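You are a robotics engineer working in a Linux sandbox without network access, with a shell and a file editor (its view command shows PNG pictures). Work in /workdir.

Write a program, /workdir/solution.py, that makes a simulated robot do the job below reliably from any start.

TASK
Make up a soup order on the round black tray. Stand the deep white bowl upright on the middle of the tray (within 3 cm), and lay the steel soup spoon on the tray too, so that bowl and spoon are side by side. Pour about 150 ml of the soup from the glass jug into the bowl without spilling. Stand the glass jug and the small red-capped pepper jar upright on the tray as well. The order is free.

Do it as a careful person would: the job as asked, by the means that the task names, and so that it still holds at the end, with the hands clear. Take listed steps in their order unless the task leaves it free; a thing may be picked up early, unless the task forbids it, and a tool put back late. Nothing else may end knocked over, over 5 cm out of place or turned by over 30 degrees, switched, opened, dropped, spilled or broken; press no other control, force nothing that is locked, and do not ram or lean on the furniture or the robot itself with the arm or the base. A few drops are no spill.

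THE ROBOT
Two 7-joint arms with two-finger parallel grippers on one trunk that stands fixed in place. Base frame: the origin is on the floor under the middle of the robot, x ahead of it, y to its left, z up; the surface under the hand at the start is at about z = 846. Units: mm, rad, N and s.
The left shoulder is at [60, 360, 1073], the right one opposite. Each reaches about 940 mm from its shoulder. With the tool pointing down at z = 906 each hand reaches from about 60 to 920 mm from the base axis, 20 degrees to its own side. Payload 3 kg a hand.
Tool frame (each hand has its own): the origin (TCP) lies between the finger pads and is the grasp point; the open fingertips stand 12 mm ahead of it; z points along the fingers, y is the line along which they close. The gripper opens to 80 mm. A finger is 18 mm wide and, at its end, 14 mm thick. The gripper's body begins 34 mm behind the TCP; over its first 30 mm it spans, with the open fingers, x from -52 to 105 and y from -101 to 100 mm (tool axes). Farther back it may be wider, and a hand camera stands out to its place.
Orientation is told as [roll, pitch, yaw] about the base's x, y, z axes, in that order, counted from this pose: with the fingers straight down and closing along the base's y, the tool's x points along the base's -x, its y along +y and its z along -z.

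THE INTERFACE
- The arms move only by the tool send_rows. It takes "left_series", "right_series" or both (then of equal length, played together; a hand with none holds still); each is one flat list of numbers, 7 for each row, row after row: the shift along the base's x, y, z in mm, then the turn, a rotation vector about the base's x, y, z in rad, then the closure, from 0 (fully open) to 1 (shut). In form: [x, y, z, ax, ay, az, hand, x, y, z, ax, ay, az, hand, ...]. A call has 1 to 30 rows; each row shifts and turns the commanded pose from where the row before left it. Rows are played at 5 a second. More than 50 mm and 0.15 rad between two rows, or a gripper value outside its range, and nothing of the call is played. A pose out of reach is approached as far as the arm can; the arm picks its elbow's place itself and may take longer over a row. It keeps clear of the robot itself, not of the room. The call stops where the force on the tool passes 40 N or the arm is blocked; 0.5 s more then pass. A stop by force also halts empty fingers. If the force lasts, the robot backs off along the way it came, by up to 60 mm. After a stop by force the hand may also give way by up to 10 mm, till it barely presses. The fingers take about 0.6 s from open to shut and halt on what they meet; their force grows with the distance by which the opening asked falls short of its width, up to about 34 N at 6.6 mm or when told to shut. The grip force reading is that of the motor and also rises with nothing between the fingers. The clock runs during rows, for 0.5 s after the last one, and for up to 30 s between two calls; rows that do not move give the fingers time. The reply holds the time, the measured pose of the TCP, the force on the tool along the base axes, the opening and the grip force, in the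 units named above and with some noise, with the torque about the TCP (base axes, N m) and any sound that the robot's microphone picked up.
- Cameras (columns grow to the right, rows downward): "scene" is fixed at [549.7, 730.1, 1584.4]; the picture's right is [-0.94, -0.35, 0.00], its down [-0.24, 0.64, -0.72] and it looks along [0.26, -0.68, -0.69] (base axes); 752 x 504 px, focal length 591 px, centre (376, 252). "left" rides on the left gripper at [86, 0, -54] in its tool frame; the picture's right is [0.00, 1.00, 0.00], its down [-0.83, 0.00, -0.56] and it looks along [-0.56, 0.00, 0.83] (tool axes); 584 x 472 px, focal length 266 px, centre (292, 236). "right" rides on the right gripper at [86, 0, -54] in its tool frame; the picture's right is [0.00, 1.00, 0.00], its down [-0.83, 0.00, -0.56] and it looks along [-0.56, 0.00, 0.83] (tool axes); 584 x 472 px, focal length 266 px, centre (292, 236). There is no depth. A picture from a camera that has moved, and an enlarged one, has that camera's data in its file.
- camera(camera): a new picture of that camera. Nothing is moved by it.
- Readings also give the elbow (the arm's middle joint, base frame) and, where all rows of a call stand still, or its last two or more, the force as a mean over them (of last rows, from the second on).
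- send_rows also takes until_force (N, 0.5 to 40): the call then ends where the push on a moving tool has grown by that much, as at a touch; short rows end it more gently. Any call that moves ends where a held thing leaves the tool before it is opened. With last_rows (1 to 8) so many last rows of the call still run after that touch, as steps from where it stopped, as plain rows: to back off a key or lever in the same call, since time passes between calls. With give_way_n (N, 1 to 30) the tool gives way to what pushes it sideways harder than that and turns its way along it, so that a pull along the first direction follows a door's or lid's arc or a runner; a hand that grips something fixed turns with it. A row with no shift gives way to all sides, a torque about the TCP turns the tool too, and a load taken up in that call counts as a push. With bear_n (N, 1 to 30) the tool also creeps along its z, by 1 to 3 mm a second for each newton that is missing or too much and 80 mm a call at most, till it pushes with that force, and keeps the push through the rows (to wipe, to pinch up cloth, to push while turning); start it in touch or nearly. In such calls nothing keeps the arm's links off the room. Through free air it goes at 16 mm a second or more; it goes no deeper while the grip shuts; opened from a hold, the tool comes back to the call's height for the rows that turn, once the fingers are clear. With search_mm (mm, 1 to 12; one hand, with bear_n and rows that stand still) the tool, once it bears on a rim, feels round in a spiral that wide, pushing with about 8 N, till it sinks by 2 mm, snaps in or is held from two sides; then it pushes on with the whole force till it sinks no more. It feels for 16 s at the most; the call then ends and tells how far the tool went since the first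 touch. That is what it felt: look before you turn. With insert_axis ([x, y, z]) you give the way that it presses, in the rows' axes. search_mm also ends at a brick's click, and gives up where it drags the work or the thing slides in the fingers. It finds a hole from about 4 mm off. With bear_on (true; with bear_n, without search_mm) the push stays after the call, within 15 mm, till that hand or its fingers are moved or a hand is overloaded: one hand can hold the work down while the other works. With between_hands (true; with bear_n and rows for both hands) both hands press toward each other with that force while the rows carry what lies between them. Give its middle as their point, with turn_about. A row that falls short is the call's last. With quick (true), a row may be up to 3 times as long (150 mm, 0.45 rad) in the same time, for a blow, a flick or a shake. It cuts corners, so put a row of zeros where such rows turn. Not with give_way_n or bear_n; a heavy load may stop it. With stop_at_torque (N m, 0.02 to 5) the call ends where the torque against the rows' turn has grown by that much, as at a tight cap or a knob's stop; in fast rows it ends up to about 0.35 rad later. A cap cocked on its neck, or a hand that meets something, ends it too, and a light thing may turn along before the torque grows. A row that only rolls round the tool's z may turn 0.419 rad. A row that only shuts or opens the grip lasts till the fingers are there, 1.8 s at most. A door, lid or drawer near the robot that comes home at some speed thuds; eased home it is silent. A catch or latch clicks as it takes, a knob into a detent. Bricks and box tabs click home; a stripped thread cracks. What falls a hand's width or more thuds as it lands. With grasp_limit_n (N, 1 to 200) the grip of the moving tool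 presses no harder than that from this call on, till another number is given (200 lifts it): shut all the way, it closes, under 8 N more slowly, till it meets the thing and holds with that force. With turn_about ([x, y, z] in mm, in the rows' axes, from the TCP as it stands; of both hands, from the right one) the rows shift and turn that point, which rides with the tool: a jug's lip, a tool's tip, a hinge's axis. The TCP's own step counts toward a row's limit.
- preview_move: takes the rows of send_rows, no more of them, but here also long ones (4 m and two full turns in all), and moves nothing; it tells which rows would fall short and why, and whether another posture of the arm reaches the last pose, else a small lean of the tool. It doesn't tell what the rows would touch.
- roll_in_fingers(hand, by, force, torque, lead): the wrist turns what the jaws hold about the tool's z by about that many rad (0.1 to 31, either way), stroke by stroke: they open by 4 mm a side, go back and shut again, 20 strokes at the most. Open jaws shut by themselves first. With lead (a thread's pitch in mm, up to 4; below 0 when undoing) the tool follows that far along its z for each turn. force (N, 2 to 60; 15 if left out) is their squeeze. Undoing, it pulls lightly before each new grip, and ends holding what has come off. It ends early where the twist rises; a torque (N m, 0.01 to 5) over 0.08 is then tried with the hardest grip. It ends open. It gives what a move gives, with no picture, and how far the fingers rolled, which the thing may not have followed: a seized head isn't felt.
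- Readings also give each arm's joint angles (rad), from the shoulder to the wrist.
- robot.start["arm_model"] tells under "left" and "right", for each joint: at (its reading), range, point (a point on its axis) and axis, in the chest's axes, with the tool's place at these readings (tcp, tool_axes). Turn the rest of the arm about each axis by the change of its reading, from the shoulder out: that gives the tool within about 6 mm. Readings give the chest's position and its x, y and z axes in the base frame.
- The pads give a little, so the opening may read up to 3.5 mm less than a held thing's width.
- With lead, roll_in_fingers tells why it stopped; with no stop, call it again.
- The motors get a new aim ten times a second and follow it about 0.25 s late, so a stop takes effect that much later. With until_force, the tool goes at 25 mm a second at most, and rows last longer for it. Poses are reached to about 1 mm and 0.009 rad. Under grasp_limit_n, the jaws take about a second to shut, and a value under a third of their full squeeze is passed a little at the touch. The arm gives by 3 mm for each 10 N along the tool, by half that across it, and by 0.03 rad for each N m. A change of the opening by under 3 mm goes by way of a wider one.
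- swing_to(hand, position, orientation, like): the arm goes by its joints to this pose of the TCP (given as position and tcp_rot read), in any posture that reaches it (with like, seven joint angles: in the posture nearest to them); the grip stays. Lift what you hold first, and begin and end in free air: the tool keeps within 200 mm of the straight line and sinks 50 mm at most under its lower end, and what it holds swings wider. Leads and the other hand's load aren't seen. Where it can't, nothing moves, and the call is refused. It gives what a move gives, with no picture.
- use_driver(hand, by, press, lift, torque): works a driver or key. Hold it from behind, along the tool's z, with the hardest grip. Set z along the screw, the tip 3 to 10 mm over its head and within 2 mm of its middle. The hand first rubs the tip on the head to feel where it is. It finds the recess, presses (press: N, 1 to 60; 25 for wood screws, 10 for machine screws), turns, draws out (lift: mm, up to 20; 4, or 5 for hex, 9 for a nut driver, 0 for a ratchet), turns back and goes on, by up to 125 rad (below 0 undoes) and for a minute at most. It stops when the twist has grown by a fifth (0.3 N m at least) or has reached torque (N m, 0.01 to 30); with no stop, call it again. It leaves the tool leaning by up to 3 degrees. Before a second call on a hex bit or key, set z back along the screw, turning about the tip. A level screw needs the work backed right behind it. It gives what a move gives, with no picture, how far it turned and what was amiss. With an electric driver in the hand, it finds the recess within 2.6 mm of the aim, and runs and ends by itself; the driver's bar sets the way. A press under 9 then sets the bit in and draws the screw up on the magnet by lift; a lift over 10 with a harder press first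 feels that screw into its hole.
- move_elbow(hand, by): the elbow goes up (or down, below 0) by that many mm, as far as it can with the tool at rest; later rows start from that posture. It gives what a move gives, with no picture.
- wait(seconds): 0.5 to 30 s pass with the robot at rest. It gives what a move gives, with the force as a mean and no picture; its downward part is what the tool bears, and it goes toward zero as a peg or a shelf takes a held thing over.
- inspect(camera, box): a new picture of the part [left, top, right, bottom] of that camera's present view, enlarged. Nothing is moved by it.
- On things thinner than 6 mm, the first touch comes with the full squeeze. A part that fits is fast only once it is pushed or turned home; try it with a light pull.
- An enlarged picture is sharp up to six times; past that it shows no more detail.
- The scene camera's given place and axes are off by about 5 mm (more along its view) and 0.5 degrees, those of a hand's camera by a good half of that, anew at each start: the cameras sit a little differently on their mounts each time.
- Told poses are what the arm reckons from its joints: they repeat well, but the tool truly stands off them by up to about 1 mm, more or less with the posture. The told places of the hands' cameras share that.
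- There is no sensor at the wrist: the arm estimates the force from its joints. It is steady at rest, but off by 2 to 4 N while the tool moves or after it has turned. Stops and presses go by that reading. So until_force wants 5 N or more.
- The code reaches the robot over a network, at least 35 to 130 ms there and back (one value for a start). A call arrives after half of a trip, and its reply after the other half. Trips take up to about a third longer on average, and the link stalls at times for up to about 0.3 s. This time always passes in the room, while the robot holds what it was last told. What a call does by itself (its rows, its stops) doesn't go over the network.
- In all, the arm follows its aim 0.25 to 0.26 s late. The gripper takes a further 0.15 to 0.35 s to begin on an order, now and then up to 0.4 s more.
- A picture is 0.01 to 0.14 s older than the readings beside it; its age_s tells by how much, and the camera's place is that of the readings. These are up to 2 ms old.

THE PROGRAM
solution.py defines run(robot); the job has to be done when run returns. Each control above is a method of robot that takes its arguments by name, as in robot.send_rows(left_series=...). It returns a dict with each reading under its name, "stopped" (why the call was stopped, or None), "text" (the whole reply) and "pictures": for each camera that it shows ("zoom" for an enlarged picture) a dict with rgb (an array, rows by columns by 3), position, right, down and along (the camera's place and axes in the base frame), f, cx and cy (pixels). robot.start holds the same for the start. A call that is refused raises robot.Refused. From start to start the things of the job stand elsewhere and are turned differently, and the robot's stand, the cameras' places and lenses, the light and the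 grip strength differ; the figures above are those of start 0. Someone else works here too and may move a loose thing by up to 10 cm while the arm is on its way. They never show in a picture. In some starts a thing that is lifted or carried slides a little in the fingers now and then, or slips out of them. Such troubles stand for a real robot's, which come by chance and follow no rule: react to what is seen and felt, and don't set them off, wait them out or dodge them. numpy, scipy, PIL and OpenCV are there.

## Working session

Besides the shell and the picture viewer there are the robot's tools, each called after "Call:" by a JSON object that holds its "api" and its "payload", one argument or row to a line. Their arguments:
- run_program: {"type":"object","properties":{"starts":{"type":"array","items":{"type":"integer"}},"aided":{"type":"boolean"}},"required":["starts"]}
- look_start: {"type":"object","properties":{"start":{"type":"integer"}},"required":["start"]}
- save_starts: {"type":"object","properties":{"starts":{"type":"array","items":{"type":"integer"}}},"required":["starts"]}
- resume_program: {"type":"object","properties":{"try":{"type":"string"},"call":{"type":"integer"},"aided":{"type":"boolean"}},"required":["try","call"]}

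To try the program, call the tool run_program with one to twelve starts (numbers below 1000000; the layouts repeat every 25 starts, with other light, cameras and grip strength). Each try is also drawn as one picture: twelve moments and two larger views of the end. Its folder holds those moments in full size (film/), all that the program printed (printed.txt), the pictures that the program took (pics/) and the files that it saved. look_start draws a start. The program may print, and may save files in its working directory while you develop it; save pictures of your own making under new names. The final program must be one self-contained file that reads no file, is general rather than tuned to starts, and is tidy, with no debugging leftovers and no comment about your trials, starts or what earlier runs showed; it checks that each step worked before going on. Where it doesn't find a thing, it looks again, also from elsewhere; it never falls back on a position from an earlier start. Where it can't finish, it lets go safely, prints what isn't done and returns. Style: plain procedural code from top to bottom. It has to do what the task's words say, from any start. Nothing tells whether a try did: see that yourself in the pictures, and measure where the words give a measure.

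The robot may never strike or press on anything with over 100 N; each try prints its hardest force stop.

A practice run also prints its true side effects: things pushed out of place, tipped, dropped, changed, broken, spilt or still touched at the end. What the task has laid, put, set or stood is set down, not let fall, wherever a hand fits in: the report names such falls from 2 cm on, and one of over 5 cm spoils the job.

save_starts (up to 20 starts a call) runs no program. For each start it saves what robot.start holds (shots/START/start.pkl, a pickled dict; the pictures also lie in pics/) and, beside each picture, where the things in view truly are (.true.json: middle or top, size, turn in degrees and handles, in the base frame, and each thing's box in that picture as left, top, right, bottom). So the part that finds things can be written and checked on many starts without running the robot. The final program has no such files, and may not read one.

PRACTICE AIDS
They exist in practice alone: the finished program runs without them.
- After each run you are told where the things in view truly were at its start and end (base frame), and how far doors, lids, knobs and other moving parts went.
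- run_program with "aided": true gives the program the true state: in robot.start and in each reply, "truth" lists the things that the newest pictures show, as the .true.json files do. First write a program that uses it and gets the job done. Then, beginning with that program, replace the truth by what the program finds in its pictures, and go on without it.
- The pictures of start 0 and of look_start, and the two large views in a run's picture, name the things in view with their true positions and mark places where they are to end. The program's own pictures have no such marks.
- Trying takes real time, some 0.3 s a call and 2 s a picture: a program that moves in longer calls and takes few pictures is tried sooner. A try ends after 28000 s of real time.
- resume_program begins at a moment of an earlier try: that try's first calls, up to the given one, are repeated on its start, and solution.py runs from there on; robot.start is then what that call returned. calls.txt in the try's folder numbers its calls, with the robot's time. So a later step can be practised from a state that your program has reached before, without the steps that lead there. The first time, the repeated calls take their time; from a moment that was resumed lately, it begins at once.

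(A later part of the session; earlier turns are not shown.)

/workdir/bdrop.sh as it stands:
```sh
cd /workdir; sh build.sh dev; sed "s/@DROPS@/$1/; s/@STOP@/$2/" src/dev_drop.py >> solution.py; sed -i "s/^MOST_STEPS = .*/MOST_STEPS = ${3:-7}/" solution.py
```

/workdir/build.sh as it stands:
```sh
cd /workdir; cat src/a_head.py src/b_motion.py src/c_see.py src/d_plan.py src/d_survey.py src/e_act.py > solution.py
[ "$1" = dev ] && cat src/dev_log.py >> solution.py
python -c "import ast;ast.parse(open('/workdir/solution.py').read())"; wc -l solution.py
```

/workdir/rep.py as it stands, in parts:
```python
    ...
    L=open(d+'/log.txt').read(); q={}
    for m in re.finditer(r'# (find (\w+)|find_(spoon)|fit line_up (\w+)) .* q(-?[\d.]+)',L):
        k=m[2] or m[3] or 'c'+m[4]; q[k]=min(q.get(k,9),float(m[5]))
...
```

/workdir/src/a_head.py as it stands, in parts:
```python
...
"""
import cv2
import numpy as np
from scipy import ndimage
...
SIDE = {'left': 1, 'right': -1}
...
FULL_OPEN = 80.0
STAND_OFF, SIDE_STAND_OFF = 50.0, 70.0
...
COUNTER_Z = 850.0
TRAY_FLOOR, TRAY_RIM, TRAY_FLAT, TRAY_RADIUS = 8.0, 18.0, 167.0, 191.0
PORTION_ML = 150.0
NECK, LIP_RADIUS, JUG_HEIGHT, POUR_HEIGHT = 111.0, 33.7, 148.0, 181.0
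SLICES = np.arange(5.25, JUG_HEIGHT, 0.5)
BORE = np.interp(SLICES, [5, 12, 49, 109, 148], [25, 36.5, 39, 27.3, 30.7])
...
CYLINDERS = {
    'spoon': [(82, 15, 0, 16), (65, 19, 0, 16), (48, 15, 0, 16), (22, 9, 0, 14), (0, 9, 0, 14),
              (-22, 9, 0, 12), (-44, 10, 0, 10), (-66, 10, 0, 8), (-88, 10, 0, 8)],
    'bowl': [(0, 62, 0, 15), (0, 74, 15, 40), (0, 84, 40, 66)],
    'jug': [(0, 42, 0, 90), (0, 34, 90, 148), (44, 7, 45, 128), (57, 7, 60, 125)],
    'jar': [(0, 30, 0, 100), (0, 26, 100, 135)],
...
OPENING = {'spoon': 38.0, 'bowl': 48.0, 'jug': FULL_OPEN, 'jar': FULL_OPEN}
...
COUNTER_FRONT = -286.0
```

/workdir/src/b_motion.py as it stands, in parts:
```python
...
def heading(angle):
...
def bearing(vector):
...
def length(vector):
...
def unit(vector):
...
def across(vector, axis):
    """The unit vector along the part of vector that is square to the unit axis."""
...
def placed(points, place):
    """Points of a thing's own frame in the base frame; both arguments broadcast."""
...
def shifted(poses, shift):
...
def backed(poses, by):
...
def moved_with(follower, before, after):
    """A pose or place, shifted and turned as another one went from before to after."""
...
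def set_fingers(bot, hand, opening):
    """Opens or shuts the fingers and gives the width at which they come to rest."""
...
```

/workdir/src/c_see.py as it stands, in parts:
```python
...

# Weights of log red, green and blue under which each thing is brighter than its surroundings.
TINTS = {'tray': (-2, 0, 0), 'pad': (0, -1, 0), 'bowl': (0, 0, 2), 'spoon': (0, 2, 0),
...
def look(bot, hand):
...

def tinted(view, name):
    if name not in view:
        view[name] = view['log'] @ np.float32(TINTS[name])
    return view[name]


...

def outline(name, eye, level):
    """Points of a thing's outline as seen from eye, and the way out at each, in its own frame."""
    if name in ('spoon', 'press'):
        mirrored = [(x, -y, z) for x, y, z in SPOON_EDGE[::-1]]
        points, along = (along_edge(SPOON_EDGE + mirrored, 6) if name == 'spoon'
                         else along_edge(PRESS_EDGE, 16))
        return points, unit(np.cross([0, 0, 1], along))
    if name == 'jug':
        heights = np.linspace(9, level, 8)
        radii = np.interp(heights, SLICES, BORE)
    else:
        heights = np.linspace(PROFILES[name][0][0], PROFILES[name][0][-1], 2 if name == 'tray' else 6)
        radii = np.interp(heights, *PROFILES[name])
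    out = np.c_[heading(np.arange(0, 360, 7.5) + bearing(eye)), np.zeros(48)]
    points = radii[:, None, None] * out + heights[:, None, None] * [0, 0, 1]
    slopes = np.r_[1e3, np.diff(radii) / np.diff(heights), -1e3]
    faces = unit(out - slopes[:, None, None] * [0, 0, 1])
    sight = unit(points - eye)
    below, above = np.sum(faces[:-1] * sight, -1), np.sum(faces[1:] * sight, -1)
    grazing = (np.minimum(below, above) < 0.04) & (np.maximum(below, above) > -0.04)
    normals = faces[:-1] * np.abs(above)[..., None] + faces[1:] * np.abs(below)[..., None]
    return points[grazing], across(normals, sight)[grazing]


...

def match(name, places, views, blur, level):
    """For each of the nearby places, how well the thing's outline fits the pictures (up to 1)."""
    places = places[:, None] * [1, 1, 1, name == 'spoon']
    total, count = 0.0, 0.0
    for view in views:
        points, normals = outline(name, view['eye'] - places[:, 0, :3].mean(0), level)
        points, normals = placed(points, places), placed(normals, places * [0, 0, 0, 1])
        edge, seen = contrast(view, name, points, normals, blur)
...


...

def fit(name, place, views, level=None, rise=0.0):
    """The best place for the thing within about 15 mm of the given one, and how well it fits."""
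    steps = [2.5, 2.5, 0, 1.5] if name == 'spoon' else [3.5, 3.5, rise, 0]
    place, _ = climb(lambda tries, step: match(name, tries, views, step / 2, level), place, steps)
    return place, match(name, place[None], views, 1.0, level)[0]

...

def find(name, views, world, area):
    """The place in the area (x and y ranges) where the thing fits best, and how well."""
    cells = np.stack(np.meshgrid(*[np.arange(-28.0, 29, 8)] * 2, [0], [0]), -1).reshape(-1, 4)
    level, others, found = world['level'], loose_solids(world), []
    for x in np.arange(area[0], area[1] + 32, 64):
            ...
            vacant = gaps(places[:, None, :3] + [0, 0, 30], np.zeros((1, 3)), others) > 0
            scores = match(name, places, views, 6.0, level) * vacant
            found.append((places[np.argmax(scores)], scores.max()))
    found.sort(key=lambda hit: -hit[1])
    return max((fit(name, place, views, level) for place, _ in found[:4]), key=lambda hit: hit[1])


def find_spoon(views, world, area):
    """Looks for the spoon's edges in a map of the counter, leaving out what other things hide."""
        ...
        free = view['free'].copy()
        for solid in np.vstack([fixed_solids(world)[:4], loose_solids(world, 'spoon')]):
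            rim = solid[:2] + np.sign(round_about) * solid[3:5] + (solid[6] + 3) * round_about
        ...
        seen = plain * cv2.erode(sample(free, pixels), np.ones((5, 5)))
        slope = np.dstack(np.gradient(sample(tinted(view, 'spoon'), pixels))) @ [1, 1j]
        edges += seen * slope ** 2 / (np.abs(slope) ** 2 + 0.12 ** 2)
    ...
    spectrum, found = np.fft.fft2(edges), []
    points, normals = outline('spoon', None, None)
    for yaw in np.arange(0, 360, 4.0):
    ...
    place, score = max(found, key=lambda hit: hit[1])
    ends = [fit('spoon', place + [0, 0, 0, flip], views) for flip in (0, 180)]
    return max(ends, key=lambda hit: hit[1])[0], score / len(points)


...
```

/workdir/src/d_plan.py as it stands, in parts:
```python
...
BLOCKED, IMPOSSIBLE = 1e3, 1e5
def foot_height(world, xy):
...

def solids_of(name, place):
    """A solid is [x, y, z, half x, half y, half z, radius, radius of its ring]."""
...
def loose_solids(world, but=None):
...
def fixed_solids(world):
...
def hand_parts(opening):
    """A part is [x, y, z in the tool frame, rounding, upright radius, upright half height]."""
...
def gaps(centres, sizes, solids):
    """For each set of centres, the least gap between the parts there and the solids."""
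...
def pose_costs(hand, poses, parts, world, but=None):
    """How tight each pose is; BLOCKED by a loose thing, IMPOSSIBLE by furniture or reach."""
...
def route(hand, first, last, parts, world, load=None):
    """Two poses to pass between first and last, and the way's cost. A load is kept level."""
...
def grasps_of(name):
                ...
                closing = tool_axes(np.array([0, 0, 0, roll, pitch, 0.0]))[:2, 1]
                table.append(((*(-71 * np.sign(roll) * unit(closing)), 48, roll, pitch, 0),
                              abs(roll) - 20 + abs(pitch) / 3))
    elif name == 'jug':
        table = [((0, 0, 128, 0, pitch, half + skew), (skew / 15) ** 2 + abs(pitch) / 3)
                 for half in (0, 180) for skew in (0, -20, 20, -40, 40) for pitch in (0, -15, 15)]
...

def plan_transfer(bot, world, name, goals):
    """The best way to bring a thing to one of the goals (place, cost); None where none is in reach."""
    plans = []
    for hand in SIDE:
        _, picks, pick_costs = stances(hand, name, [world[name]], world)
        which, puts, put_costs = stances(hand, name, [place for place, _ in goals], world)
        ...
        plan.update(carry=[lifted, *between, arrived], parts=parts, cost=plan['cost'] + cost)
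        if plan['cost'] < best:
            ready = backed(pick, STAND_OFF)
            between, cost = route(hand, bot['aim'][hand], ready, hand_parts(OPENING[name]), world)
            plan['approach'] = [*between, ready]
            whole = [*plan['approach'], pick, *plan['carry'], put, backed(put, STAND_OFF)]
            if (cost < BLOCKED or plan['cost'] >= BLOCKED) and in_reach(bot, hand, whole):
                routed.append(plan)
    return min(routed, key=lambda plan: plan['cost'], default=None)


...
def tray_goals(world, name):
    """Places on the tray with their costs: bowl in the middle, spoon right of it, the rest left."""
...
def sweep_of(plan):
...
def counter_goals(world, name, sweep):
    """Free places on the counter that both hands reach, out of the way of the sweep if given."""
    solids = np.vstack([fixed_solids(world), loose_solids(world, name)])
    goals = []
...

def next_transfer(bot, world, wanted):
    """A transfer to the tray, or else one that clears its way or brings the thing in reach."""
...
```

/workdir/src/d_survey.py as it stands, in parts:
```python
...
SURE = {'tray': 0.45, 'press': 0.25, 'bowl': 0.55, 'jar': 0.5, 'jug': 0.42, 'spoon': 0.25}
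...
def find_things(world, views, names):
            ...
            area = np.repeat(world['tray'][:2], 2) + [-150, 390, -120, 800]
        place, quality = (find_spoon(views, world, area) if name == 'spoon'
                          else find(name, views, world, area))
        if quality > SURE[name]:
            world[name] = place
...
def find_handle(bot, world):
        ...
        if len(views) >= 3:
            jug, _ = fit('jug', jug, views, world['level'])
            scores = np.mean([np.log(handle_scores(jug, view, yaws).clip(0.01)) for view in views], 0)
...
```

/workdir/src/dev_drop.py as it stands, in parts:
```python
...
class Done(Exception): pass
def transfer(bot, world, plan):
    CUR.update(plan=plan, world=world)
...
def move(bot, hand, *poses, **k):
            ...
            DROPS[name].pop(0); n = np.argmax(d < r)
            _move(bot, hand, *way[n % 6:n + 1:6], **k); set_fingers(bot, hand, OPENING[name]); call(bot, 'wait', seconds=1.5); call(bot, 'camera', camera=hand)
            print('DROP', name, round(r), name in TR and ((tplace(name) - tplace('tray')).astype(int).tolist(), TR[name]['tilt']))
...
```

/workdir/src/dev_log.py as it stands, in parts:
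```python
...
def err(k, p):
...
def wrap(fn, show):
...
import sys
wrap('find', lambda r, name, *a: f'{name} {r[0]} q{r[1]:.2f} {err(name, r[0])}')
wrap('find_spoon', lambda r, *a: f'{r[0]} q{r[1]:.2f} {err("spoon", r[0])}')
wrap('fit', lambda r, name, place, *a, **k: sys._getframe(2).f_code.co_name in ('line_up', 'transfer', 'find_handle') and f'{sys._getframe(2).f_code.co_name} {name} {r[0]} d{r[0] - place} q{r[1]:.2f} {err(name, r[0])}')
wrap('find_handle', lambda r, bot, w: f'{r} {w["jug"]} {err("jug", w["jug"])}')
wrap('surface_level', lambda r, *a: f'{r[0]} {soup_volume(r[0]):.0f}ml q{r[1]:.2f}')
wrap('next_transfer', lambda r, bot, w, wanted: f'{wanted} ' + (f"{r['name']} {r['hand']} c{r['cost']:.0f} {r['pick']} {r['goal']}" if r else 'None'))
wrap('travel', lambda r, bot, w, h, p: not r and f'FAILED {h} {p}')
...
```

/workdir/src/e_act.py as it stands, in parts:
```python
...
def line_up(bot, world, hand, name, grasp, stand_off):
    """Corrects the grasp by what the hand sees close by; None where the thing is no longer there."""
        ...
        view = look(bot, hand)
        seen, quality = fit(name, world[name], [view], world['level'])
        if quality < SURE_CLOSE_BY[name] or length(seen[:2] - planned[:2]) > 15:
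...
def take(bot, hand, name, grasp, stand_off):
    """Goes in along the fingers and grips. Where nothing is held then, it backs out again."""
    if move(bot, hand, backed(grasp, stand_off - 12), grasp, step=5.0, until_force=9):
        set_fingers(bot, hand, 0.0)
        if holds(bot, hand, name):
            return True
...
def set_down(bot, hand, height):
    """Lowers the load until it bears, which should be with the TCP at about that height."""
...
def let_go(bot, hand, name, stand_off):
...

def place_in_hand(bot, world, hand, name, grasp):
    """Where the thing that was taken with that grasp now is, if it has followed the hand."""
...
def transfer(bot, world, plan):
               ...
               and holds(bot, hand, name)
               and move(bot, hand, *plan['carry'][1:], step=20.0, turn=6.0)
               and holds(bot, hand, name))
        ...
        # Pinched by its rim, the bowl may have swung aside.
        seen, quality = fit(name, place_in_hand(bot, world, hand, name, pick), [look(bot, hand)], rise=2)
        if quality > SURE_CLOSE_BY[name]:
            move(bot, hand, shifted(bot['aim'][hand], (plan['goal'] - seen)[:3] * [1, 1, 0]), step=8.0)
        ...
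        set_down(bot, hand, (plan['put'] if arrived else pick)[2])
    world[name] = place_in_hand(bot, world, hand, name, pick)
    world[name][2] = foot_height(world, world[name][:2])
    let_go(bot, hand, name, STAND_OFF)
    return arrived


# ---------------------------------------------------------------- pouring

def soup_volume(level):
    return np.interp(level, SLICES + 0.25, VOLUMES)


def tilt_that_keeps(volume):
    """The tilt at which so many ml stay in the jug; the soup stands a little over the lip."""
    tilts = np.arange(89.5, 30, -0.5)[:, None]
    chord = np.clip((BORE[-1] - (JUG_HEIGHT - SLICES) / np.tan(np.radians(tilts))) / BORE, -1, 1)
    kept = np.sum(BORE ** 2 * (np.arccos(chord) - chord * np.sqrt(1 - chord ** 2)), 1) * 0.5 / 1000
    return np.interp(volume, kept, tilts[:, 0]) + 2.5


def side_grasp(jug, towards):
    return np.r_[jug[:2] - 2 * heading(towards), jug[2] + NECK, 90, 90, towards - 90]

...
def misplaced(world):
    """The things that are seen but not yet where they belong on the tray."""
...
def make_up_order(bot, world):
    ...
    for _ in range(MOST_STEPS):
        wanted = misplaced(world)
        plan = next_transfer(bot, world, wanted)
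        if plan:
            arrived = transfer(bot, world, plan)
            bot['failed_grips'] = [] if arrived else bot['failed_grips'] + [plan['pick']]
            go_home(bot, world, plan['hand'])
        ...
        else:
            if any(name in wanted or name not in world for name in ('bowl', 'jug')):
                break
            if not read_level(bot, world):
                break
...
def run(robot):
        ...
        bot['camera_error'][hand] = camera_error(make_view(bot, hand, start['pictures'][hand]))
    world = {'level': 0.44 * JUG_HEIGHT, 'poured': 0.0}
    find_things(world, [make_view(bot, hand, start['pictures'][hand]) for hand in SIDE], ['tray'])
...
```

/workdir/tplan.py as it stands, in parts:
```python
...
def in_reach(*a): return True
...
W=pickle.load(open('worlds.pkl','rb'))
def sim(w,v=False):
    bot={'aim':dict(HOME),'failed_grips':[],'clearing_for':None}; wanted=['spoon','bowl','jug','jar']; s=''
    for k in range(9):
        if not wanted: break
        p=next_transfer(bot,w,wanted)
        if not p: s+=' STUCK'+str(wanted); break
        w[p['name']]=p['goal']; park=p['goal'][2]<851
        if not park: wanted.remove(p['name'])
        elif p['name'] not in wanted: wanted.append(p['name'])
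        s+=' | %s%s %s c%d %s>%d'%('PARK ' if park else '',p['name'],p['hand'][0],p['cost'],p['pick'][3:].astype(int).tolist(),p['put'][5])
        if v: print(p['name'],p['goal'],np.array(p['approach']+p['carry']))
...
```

```bash
cd /workdir && python - <<'E'
s=open('src/c_see.py').read()
s=s.replace("def outline(name, eye, level):","def outline(name, eye, world):")
s=s.replace("""        heights = np.linspace(9, level, 8)
""","""        heights = np.linspace(9, world['level'], 8)
""")
s=s.replace("""    out = np.c_[heading(np.arange(0, 360, 7.5) + bearing(eye)), np.zeros(48)]
""","""    lean = Rotation.from_rotvec(world['lean'] * (name == 'bowl'), degrees=True).as_matrix()
    pivot = np.array([0, 0, BOWL_GRIP])
    eye = pivot + (eye - pivot) @ lean
    out = np.c_[heading(np.arange(0, 360, 7.5) + bearing(eye)), np.zeros(48)]
""")
s=s.replace("    return points[grazing], across(normals, sight)[grazing]\n","    return pivot + (points[grazing] - pivot) @ lean.T, across(normals, sight)[grazing] @ lean.T\n")
s=s.replace("def match(name, places, views, blur, level):","def match(name, places, views, blur, world):").replace(".mean(0), level)",".mean(0), world)")
s=s.replace("def fit(name, place, views, level=None, rise=0.0):","def fit(name, place, views, world, rise=0.0):").replace("step / 2, level)","step / 2, world)").replace("views, 1.0, level)[0]","views, 1.0, world)[0]")
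s=s.replace("    level, others, found = world['level'], loose_solids(world), []","    others, found = loose_solids(world), []").replace("views, 6.0, level)","views, 6.0, world)")
s=s.replace('''def find(name, views, world, area):
    """The place in the area (x and y ranges) where the thing fits best, and how well."""''','''def likely_places(name, views, world, area):
    """The few places in the area (x and y ranges) where a round thing roughly fits best."""''')
s=s.replace("""    return max((fit(name, place, views, level) for place, _ in found[:4]), key=lambda hit: hit[1])
""",'''    return [place for place, _ in found[:4]]


def find_round(name, views, world, area):
    """The place where a round thing fits best, and how well."""
    fits = [fit(name, place, views, world) for place in likely_places(name, views, world, area)]
    return max(fits, key=lambda hit: hit[1])


def find_bowl(name, views, world, area):
    """Like find_round, but the bowl may rest aslant on the tray's rim. Notes how it leans."""
    world['lean'], fits = np.zeros(3), []
    for place in likely_places(name, views, world, area):
        out = place[:2] - world['tray'][:2]
        for nearest, farthest, rise, slope in BOWL_RESTS:
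            if nearest < length(out) < farthest:
                lean = slope * np.r_[heading(bearing(out) + 90), 0]
                start = np.r_[place[:2], COUNTER_Z + rise, 0]
                fits.append((*fit(name, start, views, {**world, 'lean': lean}), lean))
    place, quality, world['lean'] = max(fits, key=lambda hit: hit[1])
    return place, quality


def resting_height(world, spoon):
    """The height of the spoon's foot under its middle, as it lies on counter, tray or rim."""
    along, slopes = np.arange(-97.0, 98, 2), np.arange(-20, 21)[:, None] / 100
    ground = ground_height(world, spoon[:2] + along[:, None] * heading(spoon[3]))
    underside = np.interp(along, [-97, -29, 15, 61, 97], [0, 9, 11, 0, 11])
    return (ground - underside - slopes * along).max(1).min()
''')
s=s.replace("def find_spoon(views, world, area):","def find_spoon(name, views, world, area):")
s=s.replace("outline('spoon', None, None)","outline(name, None, world)").replace("tinted(view, 'spoon')","tinted(view, name)").replace("loose_solids(world, 'spoon')","loose_solids(world, name)")
s=s.replace("""    ends = [fit('spoon', place + [0, 0, 0, flip], views) for flip in (0, 180)]
    return max(ends, key=lambda hit: hit[1])[0], score / len(points)
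""","""    ends = [fit(name, place + [0, 0, 0, flip], views, world) for flip in (0, 180)]
    place, _ = max(ends, key=lambda hit: hit[1])
    place[2] = resting_height(world, place)
    return fit(name, place, views, world)[0], score / len(points)
""")
s=s.replace("""# Weights of log red""","""# How the bowl can rest: from and to what distance from the tray's middle, rise, outward slope.
BOWL_RESTS = [(-1, 140, TRAY_FLOOR, 0), (110, 160, 12, -4), (130, 190, 16, -9), (150, 210, 18, 0),
              (180, 225, 17, 19), (190, 240, 13, 15), (210, 270, 9, 11), (230, 9999, 0, 0)]

# Weights of log red""")
open('src/c_see.py','w').write(s)

s=open('src/a_head.py').read()
s=s.replace("PORTION_ML = 150.0\n","PORTION_ML = 150.0\nBOWL_GRIP, SPOON_HEAD = 48.0, 63.0\n")
open('src/a_head.py','w').write(s)

s=open('src/d_survey.py').read()
s=s.replace("""        place, quality = (find_spoon(views, world, area) if name == 'spoon'
                          else find(name, views, world, area))
""","""        finder = {'spoon': find_spoon, 'bowl': find_bowl}.get(name, find_round)
        place, quality = finder(name, views, world, area)
""").replace("fit('jug', jug, views, world['level'])","fit('jug', jug, views, world)")
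open('src/d_survey.py','w').write(s)

s=open('src/d_plan.py').read()
s=s.replace('''def solids_of(name, place):''','''def ground_height(world, xy):
    return COUNTER_Z + np.interp(length(xy - world['tray'][:2]), [TRAY_FLAT, TRAY_RADIUS - 5, TRAY_RADIUS],
                                 [TRAY_FLOOR, TRAY_RIM, TRAY_RIM], right=0)


def solids_of(name, place):''')
s=s.replace("unit(closing)), 48, roll","unit(closing)), BOWL_GRIP, roll").replace("((0, 0, 128, 0, pitch, half + skew)","((0, 0, 133, 0, pitch, half + skew)")
s=s.replace('''    plans = []
    for hand in SIDE:
        _, picks''','''    plans = []
    for hand in SIDE if goals else ():
        _, picks''')
s=s.replace('''        if plan['cost'] < best:
            ready = backed(pick, STAND_OFF)
            between, cost = route(hand, bot['aim'][hand], ready, hand_parts(OPENING[name]), world)
            plan['approach'] = [*between, ready]
            whole = [*plan['approach'], pick, *plan['carry'], put, backed(put, STAND_OFF)]
            if (cost < BLOCKED or plan['cost'] >= BLOCKED) and in_reach(bot, hand, whole):
                routed.append(plan)
    return min(routed, key=lambda plan: plan['cost'], default=None)
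''','''        if plan['cost'] < best and add_approach(bot, world, plan):
            routed.append(plan)
    return min(routed, key=lambda plan: plan['cost'], default=None)


def plan_drag(bot, world):
    """A way to draw the spoon into the open with the shut fingertips in its head."""
    head, tail = placed(np.array([(SPOON_HEAD, 0, 0), (-90, 0, 0)]), world['spoon'])
    out = head[:2] - world['tray'][:2]
    solids, parts, plans = np.vstack([fixed_solids(world), loose_solids(world, 'spoon')]), hand_parts(0), []
    for angle in bearing(out * (length(out) - TRAY_RADIUS)) + np.arange(-80, 81, 20):
        for pull in np.array([[60], [100], [140]]) * np.r_[heading(angle), 0]:
            yaw = bearing(head + pull - tail)
            goal = np.r_[(head + pull)[:2] - SPOON_HEAD * heading(yaw), COUNTER_Z, yaw]
            if min(goal[0], head[0] + pull[0]) < world['press'][0] + COUNTER_FRONT + 15:
                continue
            room = gaps(goal[None, None, :3], np.zeros((1, 3)), solids)[0]
            for hand, turn in itertools.product(SIDE, range(-120, 121, 30)):
                pick = np.r_[head[:2], ground_height(world, head[:2]) + 14, 0, 0, turn]
                way = shifted(np.linspace(pick, shifted(pick, pull), 6), [0, 0, TRAY_RIM])
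                cost = pose_costs(hand, way, parts + [0, 0, 0, 0, 8, 0], world, 'spoon').max()
                plans.append({'name': 'spoon', 'hand': hand, 'pick': pick, 'put': shifted(pick, pull),
                              'carry': [], 'parts': parts, 'goal': goal,
                              'cost': cost + max(0, 70 - room) + length(pull) / 10 + abs(turn) / 30})
    plans = sorted((plan for plan in plans if plan['cost'] < IMPOSSIBLE), key=lambda plan: plan['cost'])
    return next((plan for plan in plans[:12] if add_approach(bot, world, plan)), None)
''')
s=s.replace('''def plan_transfer(bot, world, name, goals):''','''def add_approach(bot, world, plan):
    """Gives the plan the way to its pick, and tells whether the arm can do all of it."""
    hand, ready = plan['hand'], backed(plan['pick'], STAND_OFF)
    between, cost = route(hand, bot['aim'][hand], ready, hand_parts(OPENING[plan['name']]), world)
    plan['approach'] = [*between, ready]
    whole = [*plan['approach'], plan['pick'], *plan['carry'], plan['put'], backed(plan['put'], STAND_OFF)]
    return (cost < BLOCKED or plan['cost'] >= BLOCKED) and in_reach(bot, hand, whole)


def plan_transfer(bot, world, name, goals):''')
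i=s.index('def next_transfer')
s=s[:i]+'''def next_plan(bot, world, wanted):
    """A transfer to the tray, or else a move that brings a thing in reach or clears its way."""
    waits_for = {'bowl': 'spoon', 'jar': 'bowl'}
    if bot['clearing_for'] in wanted:
        wanted = [bot['clearing_for']]
    bot['clearing_for'], blocked = None, []
    for name in [name for name in wanted if waits_for.get(name) not in wanted]:
        plan = (plan_transfer(bot, world, name, tray_goals(world, name))
                or plan_transfer(bot, world, name, counter_goals(world, name, None))
                or name == 'spoon' and plan_drag(bot, world))
        if plan and plan['cost'] < BLOCKED:
            return plan
        blocked += [plan] if plan else []
    for plan in blocked:
        bot['clearing_for'] = plan['name']
        for _ in range(3):
            sweep = sweep_of(plan)
            others = [other for other in CYLINDERS if other != plan['name']]
            name = min(others, key=lambda other: gaps(*sweep, solids_of(other, world[other])).min())
            plan = plan_transfer(bot, world, name, counter_goals(world, name, sweep))
            if not plan:
                break
            if plan['cost'] < BLOCKED:
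                return plan
    return None
'''
open('src/d_plan.py','w').write(s)

s=open('src/a_head.py').read()
s=s.replace("import cv2\n","import itertools\n\nimport cv2\n")
open('src/a_head.py','w').write(s)

s=open('src/e_act.py').read()
s=s.replace("[view], world['level'])","[view], world)")
s=s.replace('''    if move(bot, hand, backed(grasp, stand_off - 12), grasp, step=5.0, until_force=9):
        set_fingers''','''    move(bot, hand, backed(grasp, stand_off - 12), grasp, step=5.0, until_force=9)
    if length(bot['aim'][hand][:3] - grasp[:3]) < 4:
        set_fingers''')
s=s.replace('''        seen, quality = fit(name, place_in_hand(bot, world, hand, name, pick), [look(bot, hand)], rise=2)
''','''        world['lean'] = np.zeros(3)
        seen, quality = fit(name, moved_with(world[name], pick, bot['aim'][hand]), [look(bot, hand)],
                            world, rise=2)
''')
s=s.replace("world[name] = place_in_hand(bot, world, hand, name, pick)","world[name] = moved_with(world[name], pick, bot['aim'][hand])")
i=s.index("def place_in_hand"); j=s.index("def transfer")
s=s[:i]+s[j:]
s=s.replace("step=20.0, turn=6.0","step=15.0, turn=5.0")
s=s.replace('''    let_go(bot, hand, name, STAND_OFF)
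    return arrived
''','''    let_go(bot, hand, name, STAND_OFF)
    return arrived


def drag(bot, world, plan):
    """Sets the shut fingertips in the spoon's head and draws it along."""
    hand = plan['hand']
    if not move(bot, hand, *plan['approach']):
        return False
    touch = line_up(bot, world, hand, 'spoon', plan['pick'], STAND_OFF)
    if touch is None:
        return False
    set_fingers(bot, hand, 0.0)
    move(bot, hand, backed(touch, 25), step=5.0)
    set_down(bot, hand, touch[2])
    drawn = move(bot, hand, bot['aim'][hand] + plan['put'] - plan['pick'], step=5.0, bear_n=5)
    move(bot, hand, backed(bot['aim'][hand], STAND_OFF), step=10.0)
    set_fingers(bot, hand, FULL_OPEN)
    return drawn
''')
s=s.replace('''        wanted = misplaced(world)
        plan = next_transfer(bot, world, wanted)
        if plan:
            arrived = transfer(bot, world, plan)
''','''        if any(name not in world for name in SURE):
            break
        wanted = misplaced(world)
        if wanted:
            plan = next_plan(bot, world, wanted)
            if not plan:
                break
            arrived = transfer(bot, world, plan) if plan['carry'] else drag(bot, world, plan)
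''').replace('''            if any(name in wanted or name not in world for name in ('bowl', 'jug')):
                break
''','')
s=s.replace("world = {'level': 0.44 * JUG_HEIGHT, 'poured': 0.0}","world = {'level': 0.44 * JUG_HEIGHT, 'lean': np.zeros(3), 'poured': 0.0}")
open('src/e_act.py','w').write(s)

s=open('src/dev_log.py').read()
s=s.replace("wrap('find', lambda","for f_ in ('find_round', 'find_bowl', 'find_spoon'): wrap(f_, lambda")
s=s.replace("""wrap('find_spoon', lambda r, *a: f'{r[0]} q{r[1]:.2f} {err("spoon", r[0])}')\n""","").replace("next_transfer","next_plan").replace("{r['goal']}\" if r","{r['goal']} {'' if r['carry'] else 'DRAG'}\" if r")
open('src/dev_log.py','w').write(s)
s=open('src/dev_drop.py').read().replace("== 20.0","== 15.0").replace("way[n % 6:n + 1:6]","way[n % 5:n + 1:5]"); open('src/dev_drop.py','w').write(s)
s=open('rep.py').read().replace(r"(find (\w+)|find_(spoon)|",r"(find_[rbs]\w+ (\w+)|(xx)|").replace("next_transfer","next_plan"); open('rep.py','w').write(s)
s=open('tplan.py').read().replace("next_transfer","next_plan").replace("'PARK ' if park else ''","'DRAG ' if not p['carry'] else 'PARK ' if park else ''").replace("park=p['goal'][2]<851","park=p['goal'][2]<851; w[p['name']][2]=foot_height(w,p['goal'][:2])").replace("range(9)","range(13)").replace("    if not wanted:\n        G=","    if wanted: s+=' UNDONE'\n    else:\n        G="); open('tplan.py','w').write(s)
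E
cat > tpert.py <<'E'
from tplan import *
rg=np.random.default_rng(int(sys.argv[1])); N=int(sys.argv[2]); only=list(map(int,sys.argv[3:])); bad=0
for k in range(N):
    i=rg.integers(25); w={a:b.copy() for a,b in W[i].items()}
    n=rg.choice(['spoon','spoon','spoon','bowl','jug','jar'])
    for _ in range(200):
        p=w[n]+[*(rg.uniform(45,100)*heading(rg.uniform(0,360))),0,rg.uniform(-15,15)*(n in('spoon','jug'))]; own=solids_of(n,p)
        if gaps(own[None,:,:3],own[:,[7,6,5]],np.vstack([fixed_solids(w),loose_solids(w,n)]))[0]>2 and p[0]>w['press'][0]+COUNTER_FRONT+20 and length(p[:2]-w['tray'][:2])>200: w[n]=p; break
    if only and k not in only: continue
    d=(w[n]-w['tray'])[[0,1,3]]; t=time.time(); s=sim(w,bool(only))
    if 'UNDONE' in s or 'POUR []' in s or s.count('|')>5 or 'DRAG' in s: import re; print(k,i,n,d,'%.0fs'%(time.time()-t),re.sub(r' \[[^]]*\]>-?\d+','',s)[:230],flush=True)
E
(timeout 560 python tpert.py 1 100 > /tmp/p1.txt 2>&1 &); timeout 560 python tpert.py 2 100; echo; cat /tmp/p1.txt
```

```text
10 0 jar [330. 485.   0.] 4s  | spoon r c18 | bowl l c5 | jug l c23 STUCK['jar'] UNDONE
23 18 jar [327. 340.   0.] 3s  | spoon l c20 | bowl l c5 | jug l c23 STUCK['jar'] UNDONE
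44 23 jar [309. 480.   0.] 3s  | spoon r c11 | bowl r c6 | jug r c27 STUCK['jar'] UNDONE
50 19 jar [283. 408.   0.] 3s  | spoon r c9 | bowl l c6 | jug l c21 STUCK['jar'] UNDONE
71 13 jar [346. 367.   0.] 3s  | spoon r c14 | bowl l c5 | jug l c16 STUCK['jar'] UNDONE
78 5 spoon [  3. 216.   6.] 6s  | DRAG spoon r c11 | spoon r c10 | bowl l c25 | jug l c21 | jar l c9 POUR [0, 6, -6, 12, -12, 18, 24] LV 10

13 1 spoon [ 92. 366. -98.] 6s  | jug l c14 STUCK['spoon', 'bowl', 'jar'] UNDONE
16 1 spoon [ 91. 328. -94.] 3s  | jug l c14 STUCK['spoon', 'bowl', 'jar'] UNDONE
20 17 jar [255. 399.   0.] 3s  | spoon r c21 | bowl l c8 | jug l c24 STUCK['jar'] UNDONE
27 17 bowl [262. 275.   0.] 4s  | spoon r c21 | jug l c18 STUCK['bowl', 'jar'] UNDONE
73 3 spoon [ -5. 223. 188.] 6s  | DRAG spoon l c11 | spoon r c11 | bowl l c6 | jug l c21 | jar l c10 POUR [0, 6, -6, 12, -12, 18, 24] LV 9
```

```bash
cd /workdir && ls && cat build.sh bdrop.sh && wc -l src/*.py
```

```text
bdrop.sh
build.sh
data.py
ik.py
lg.sh
lib0.py
lib1.py
log.txt
m1.py
m2.py
m3.py
m4.py
m5.py
pics
rep.py
runs
sheet.py
shots
solution.py
src
start0
t1.py
t10.py
t11.py
t12.py
t13.py
t14.py
t15.py
t2.py
t3.py
t4.py
t5.py
t6.py
t7.py
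t8.py
t9.py
tpert.py
tplan.py
truth.py
v
vol.py
vt.py
worlds.pkl
cd /workdir; cat src/a_head.py src/b_motion.py src/c_see.py src/d_plan.py src/d_survey.py src/e_act.py > solution.py
[ "$1" = dev ] && cat src/dev_log.py >> solution.py
python -c "import ast;ast.parse(open('/workdir/solution.py').read())"; wc -l solution.py
cd /workdir; sh build.sh dev; sed "s/@DROPS@/$1/; s/@STOP@/$2/" src/dev_drop.py >> solution.py; sed -i "s/^MOST_STEPS = .*/MOST_STEPS = ${3:-7}/" solution.py
   67 src/a_head.py
  150 src/b_motion.py
  278 src/c_see.py
  330 src/d_plan.py
   85 src/d_survey.py
   77 src/dev_aided.py
   35 src/dev_drop.py
   47 src/dev_log.py
  252 src/e_act.py
 1321 total
```

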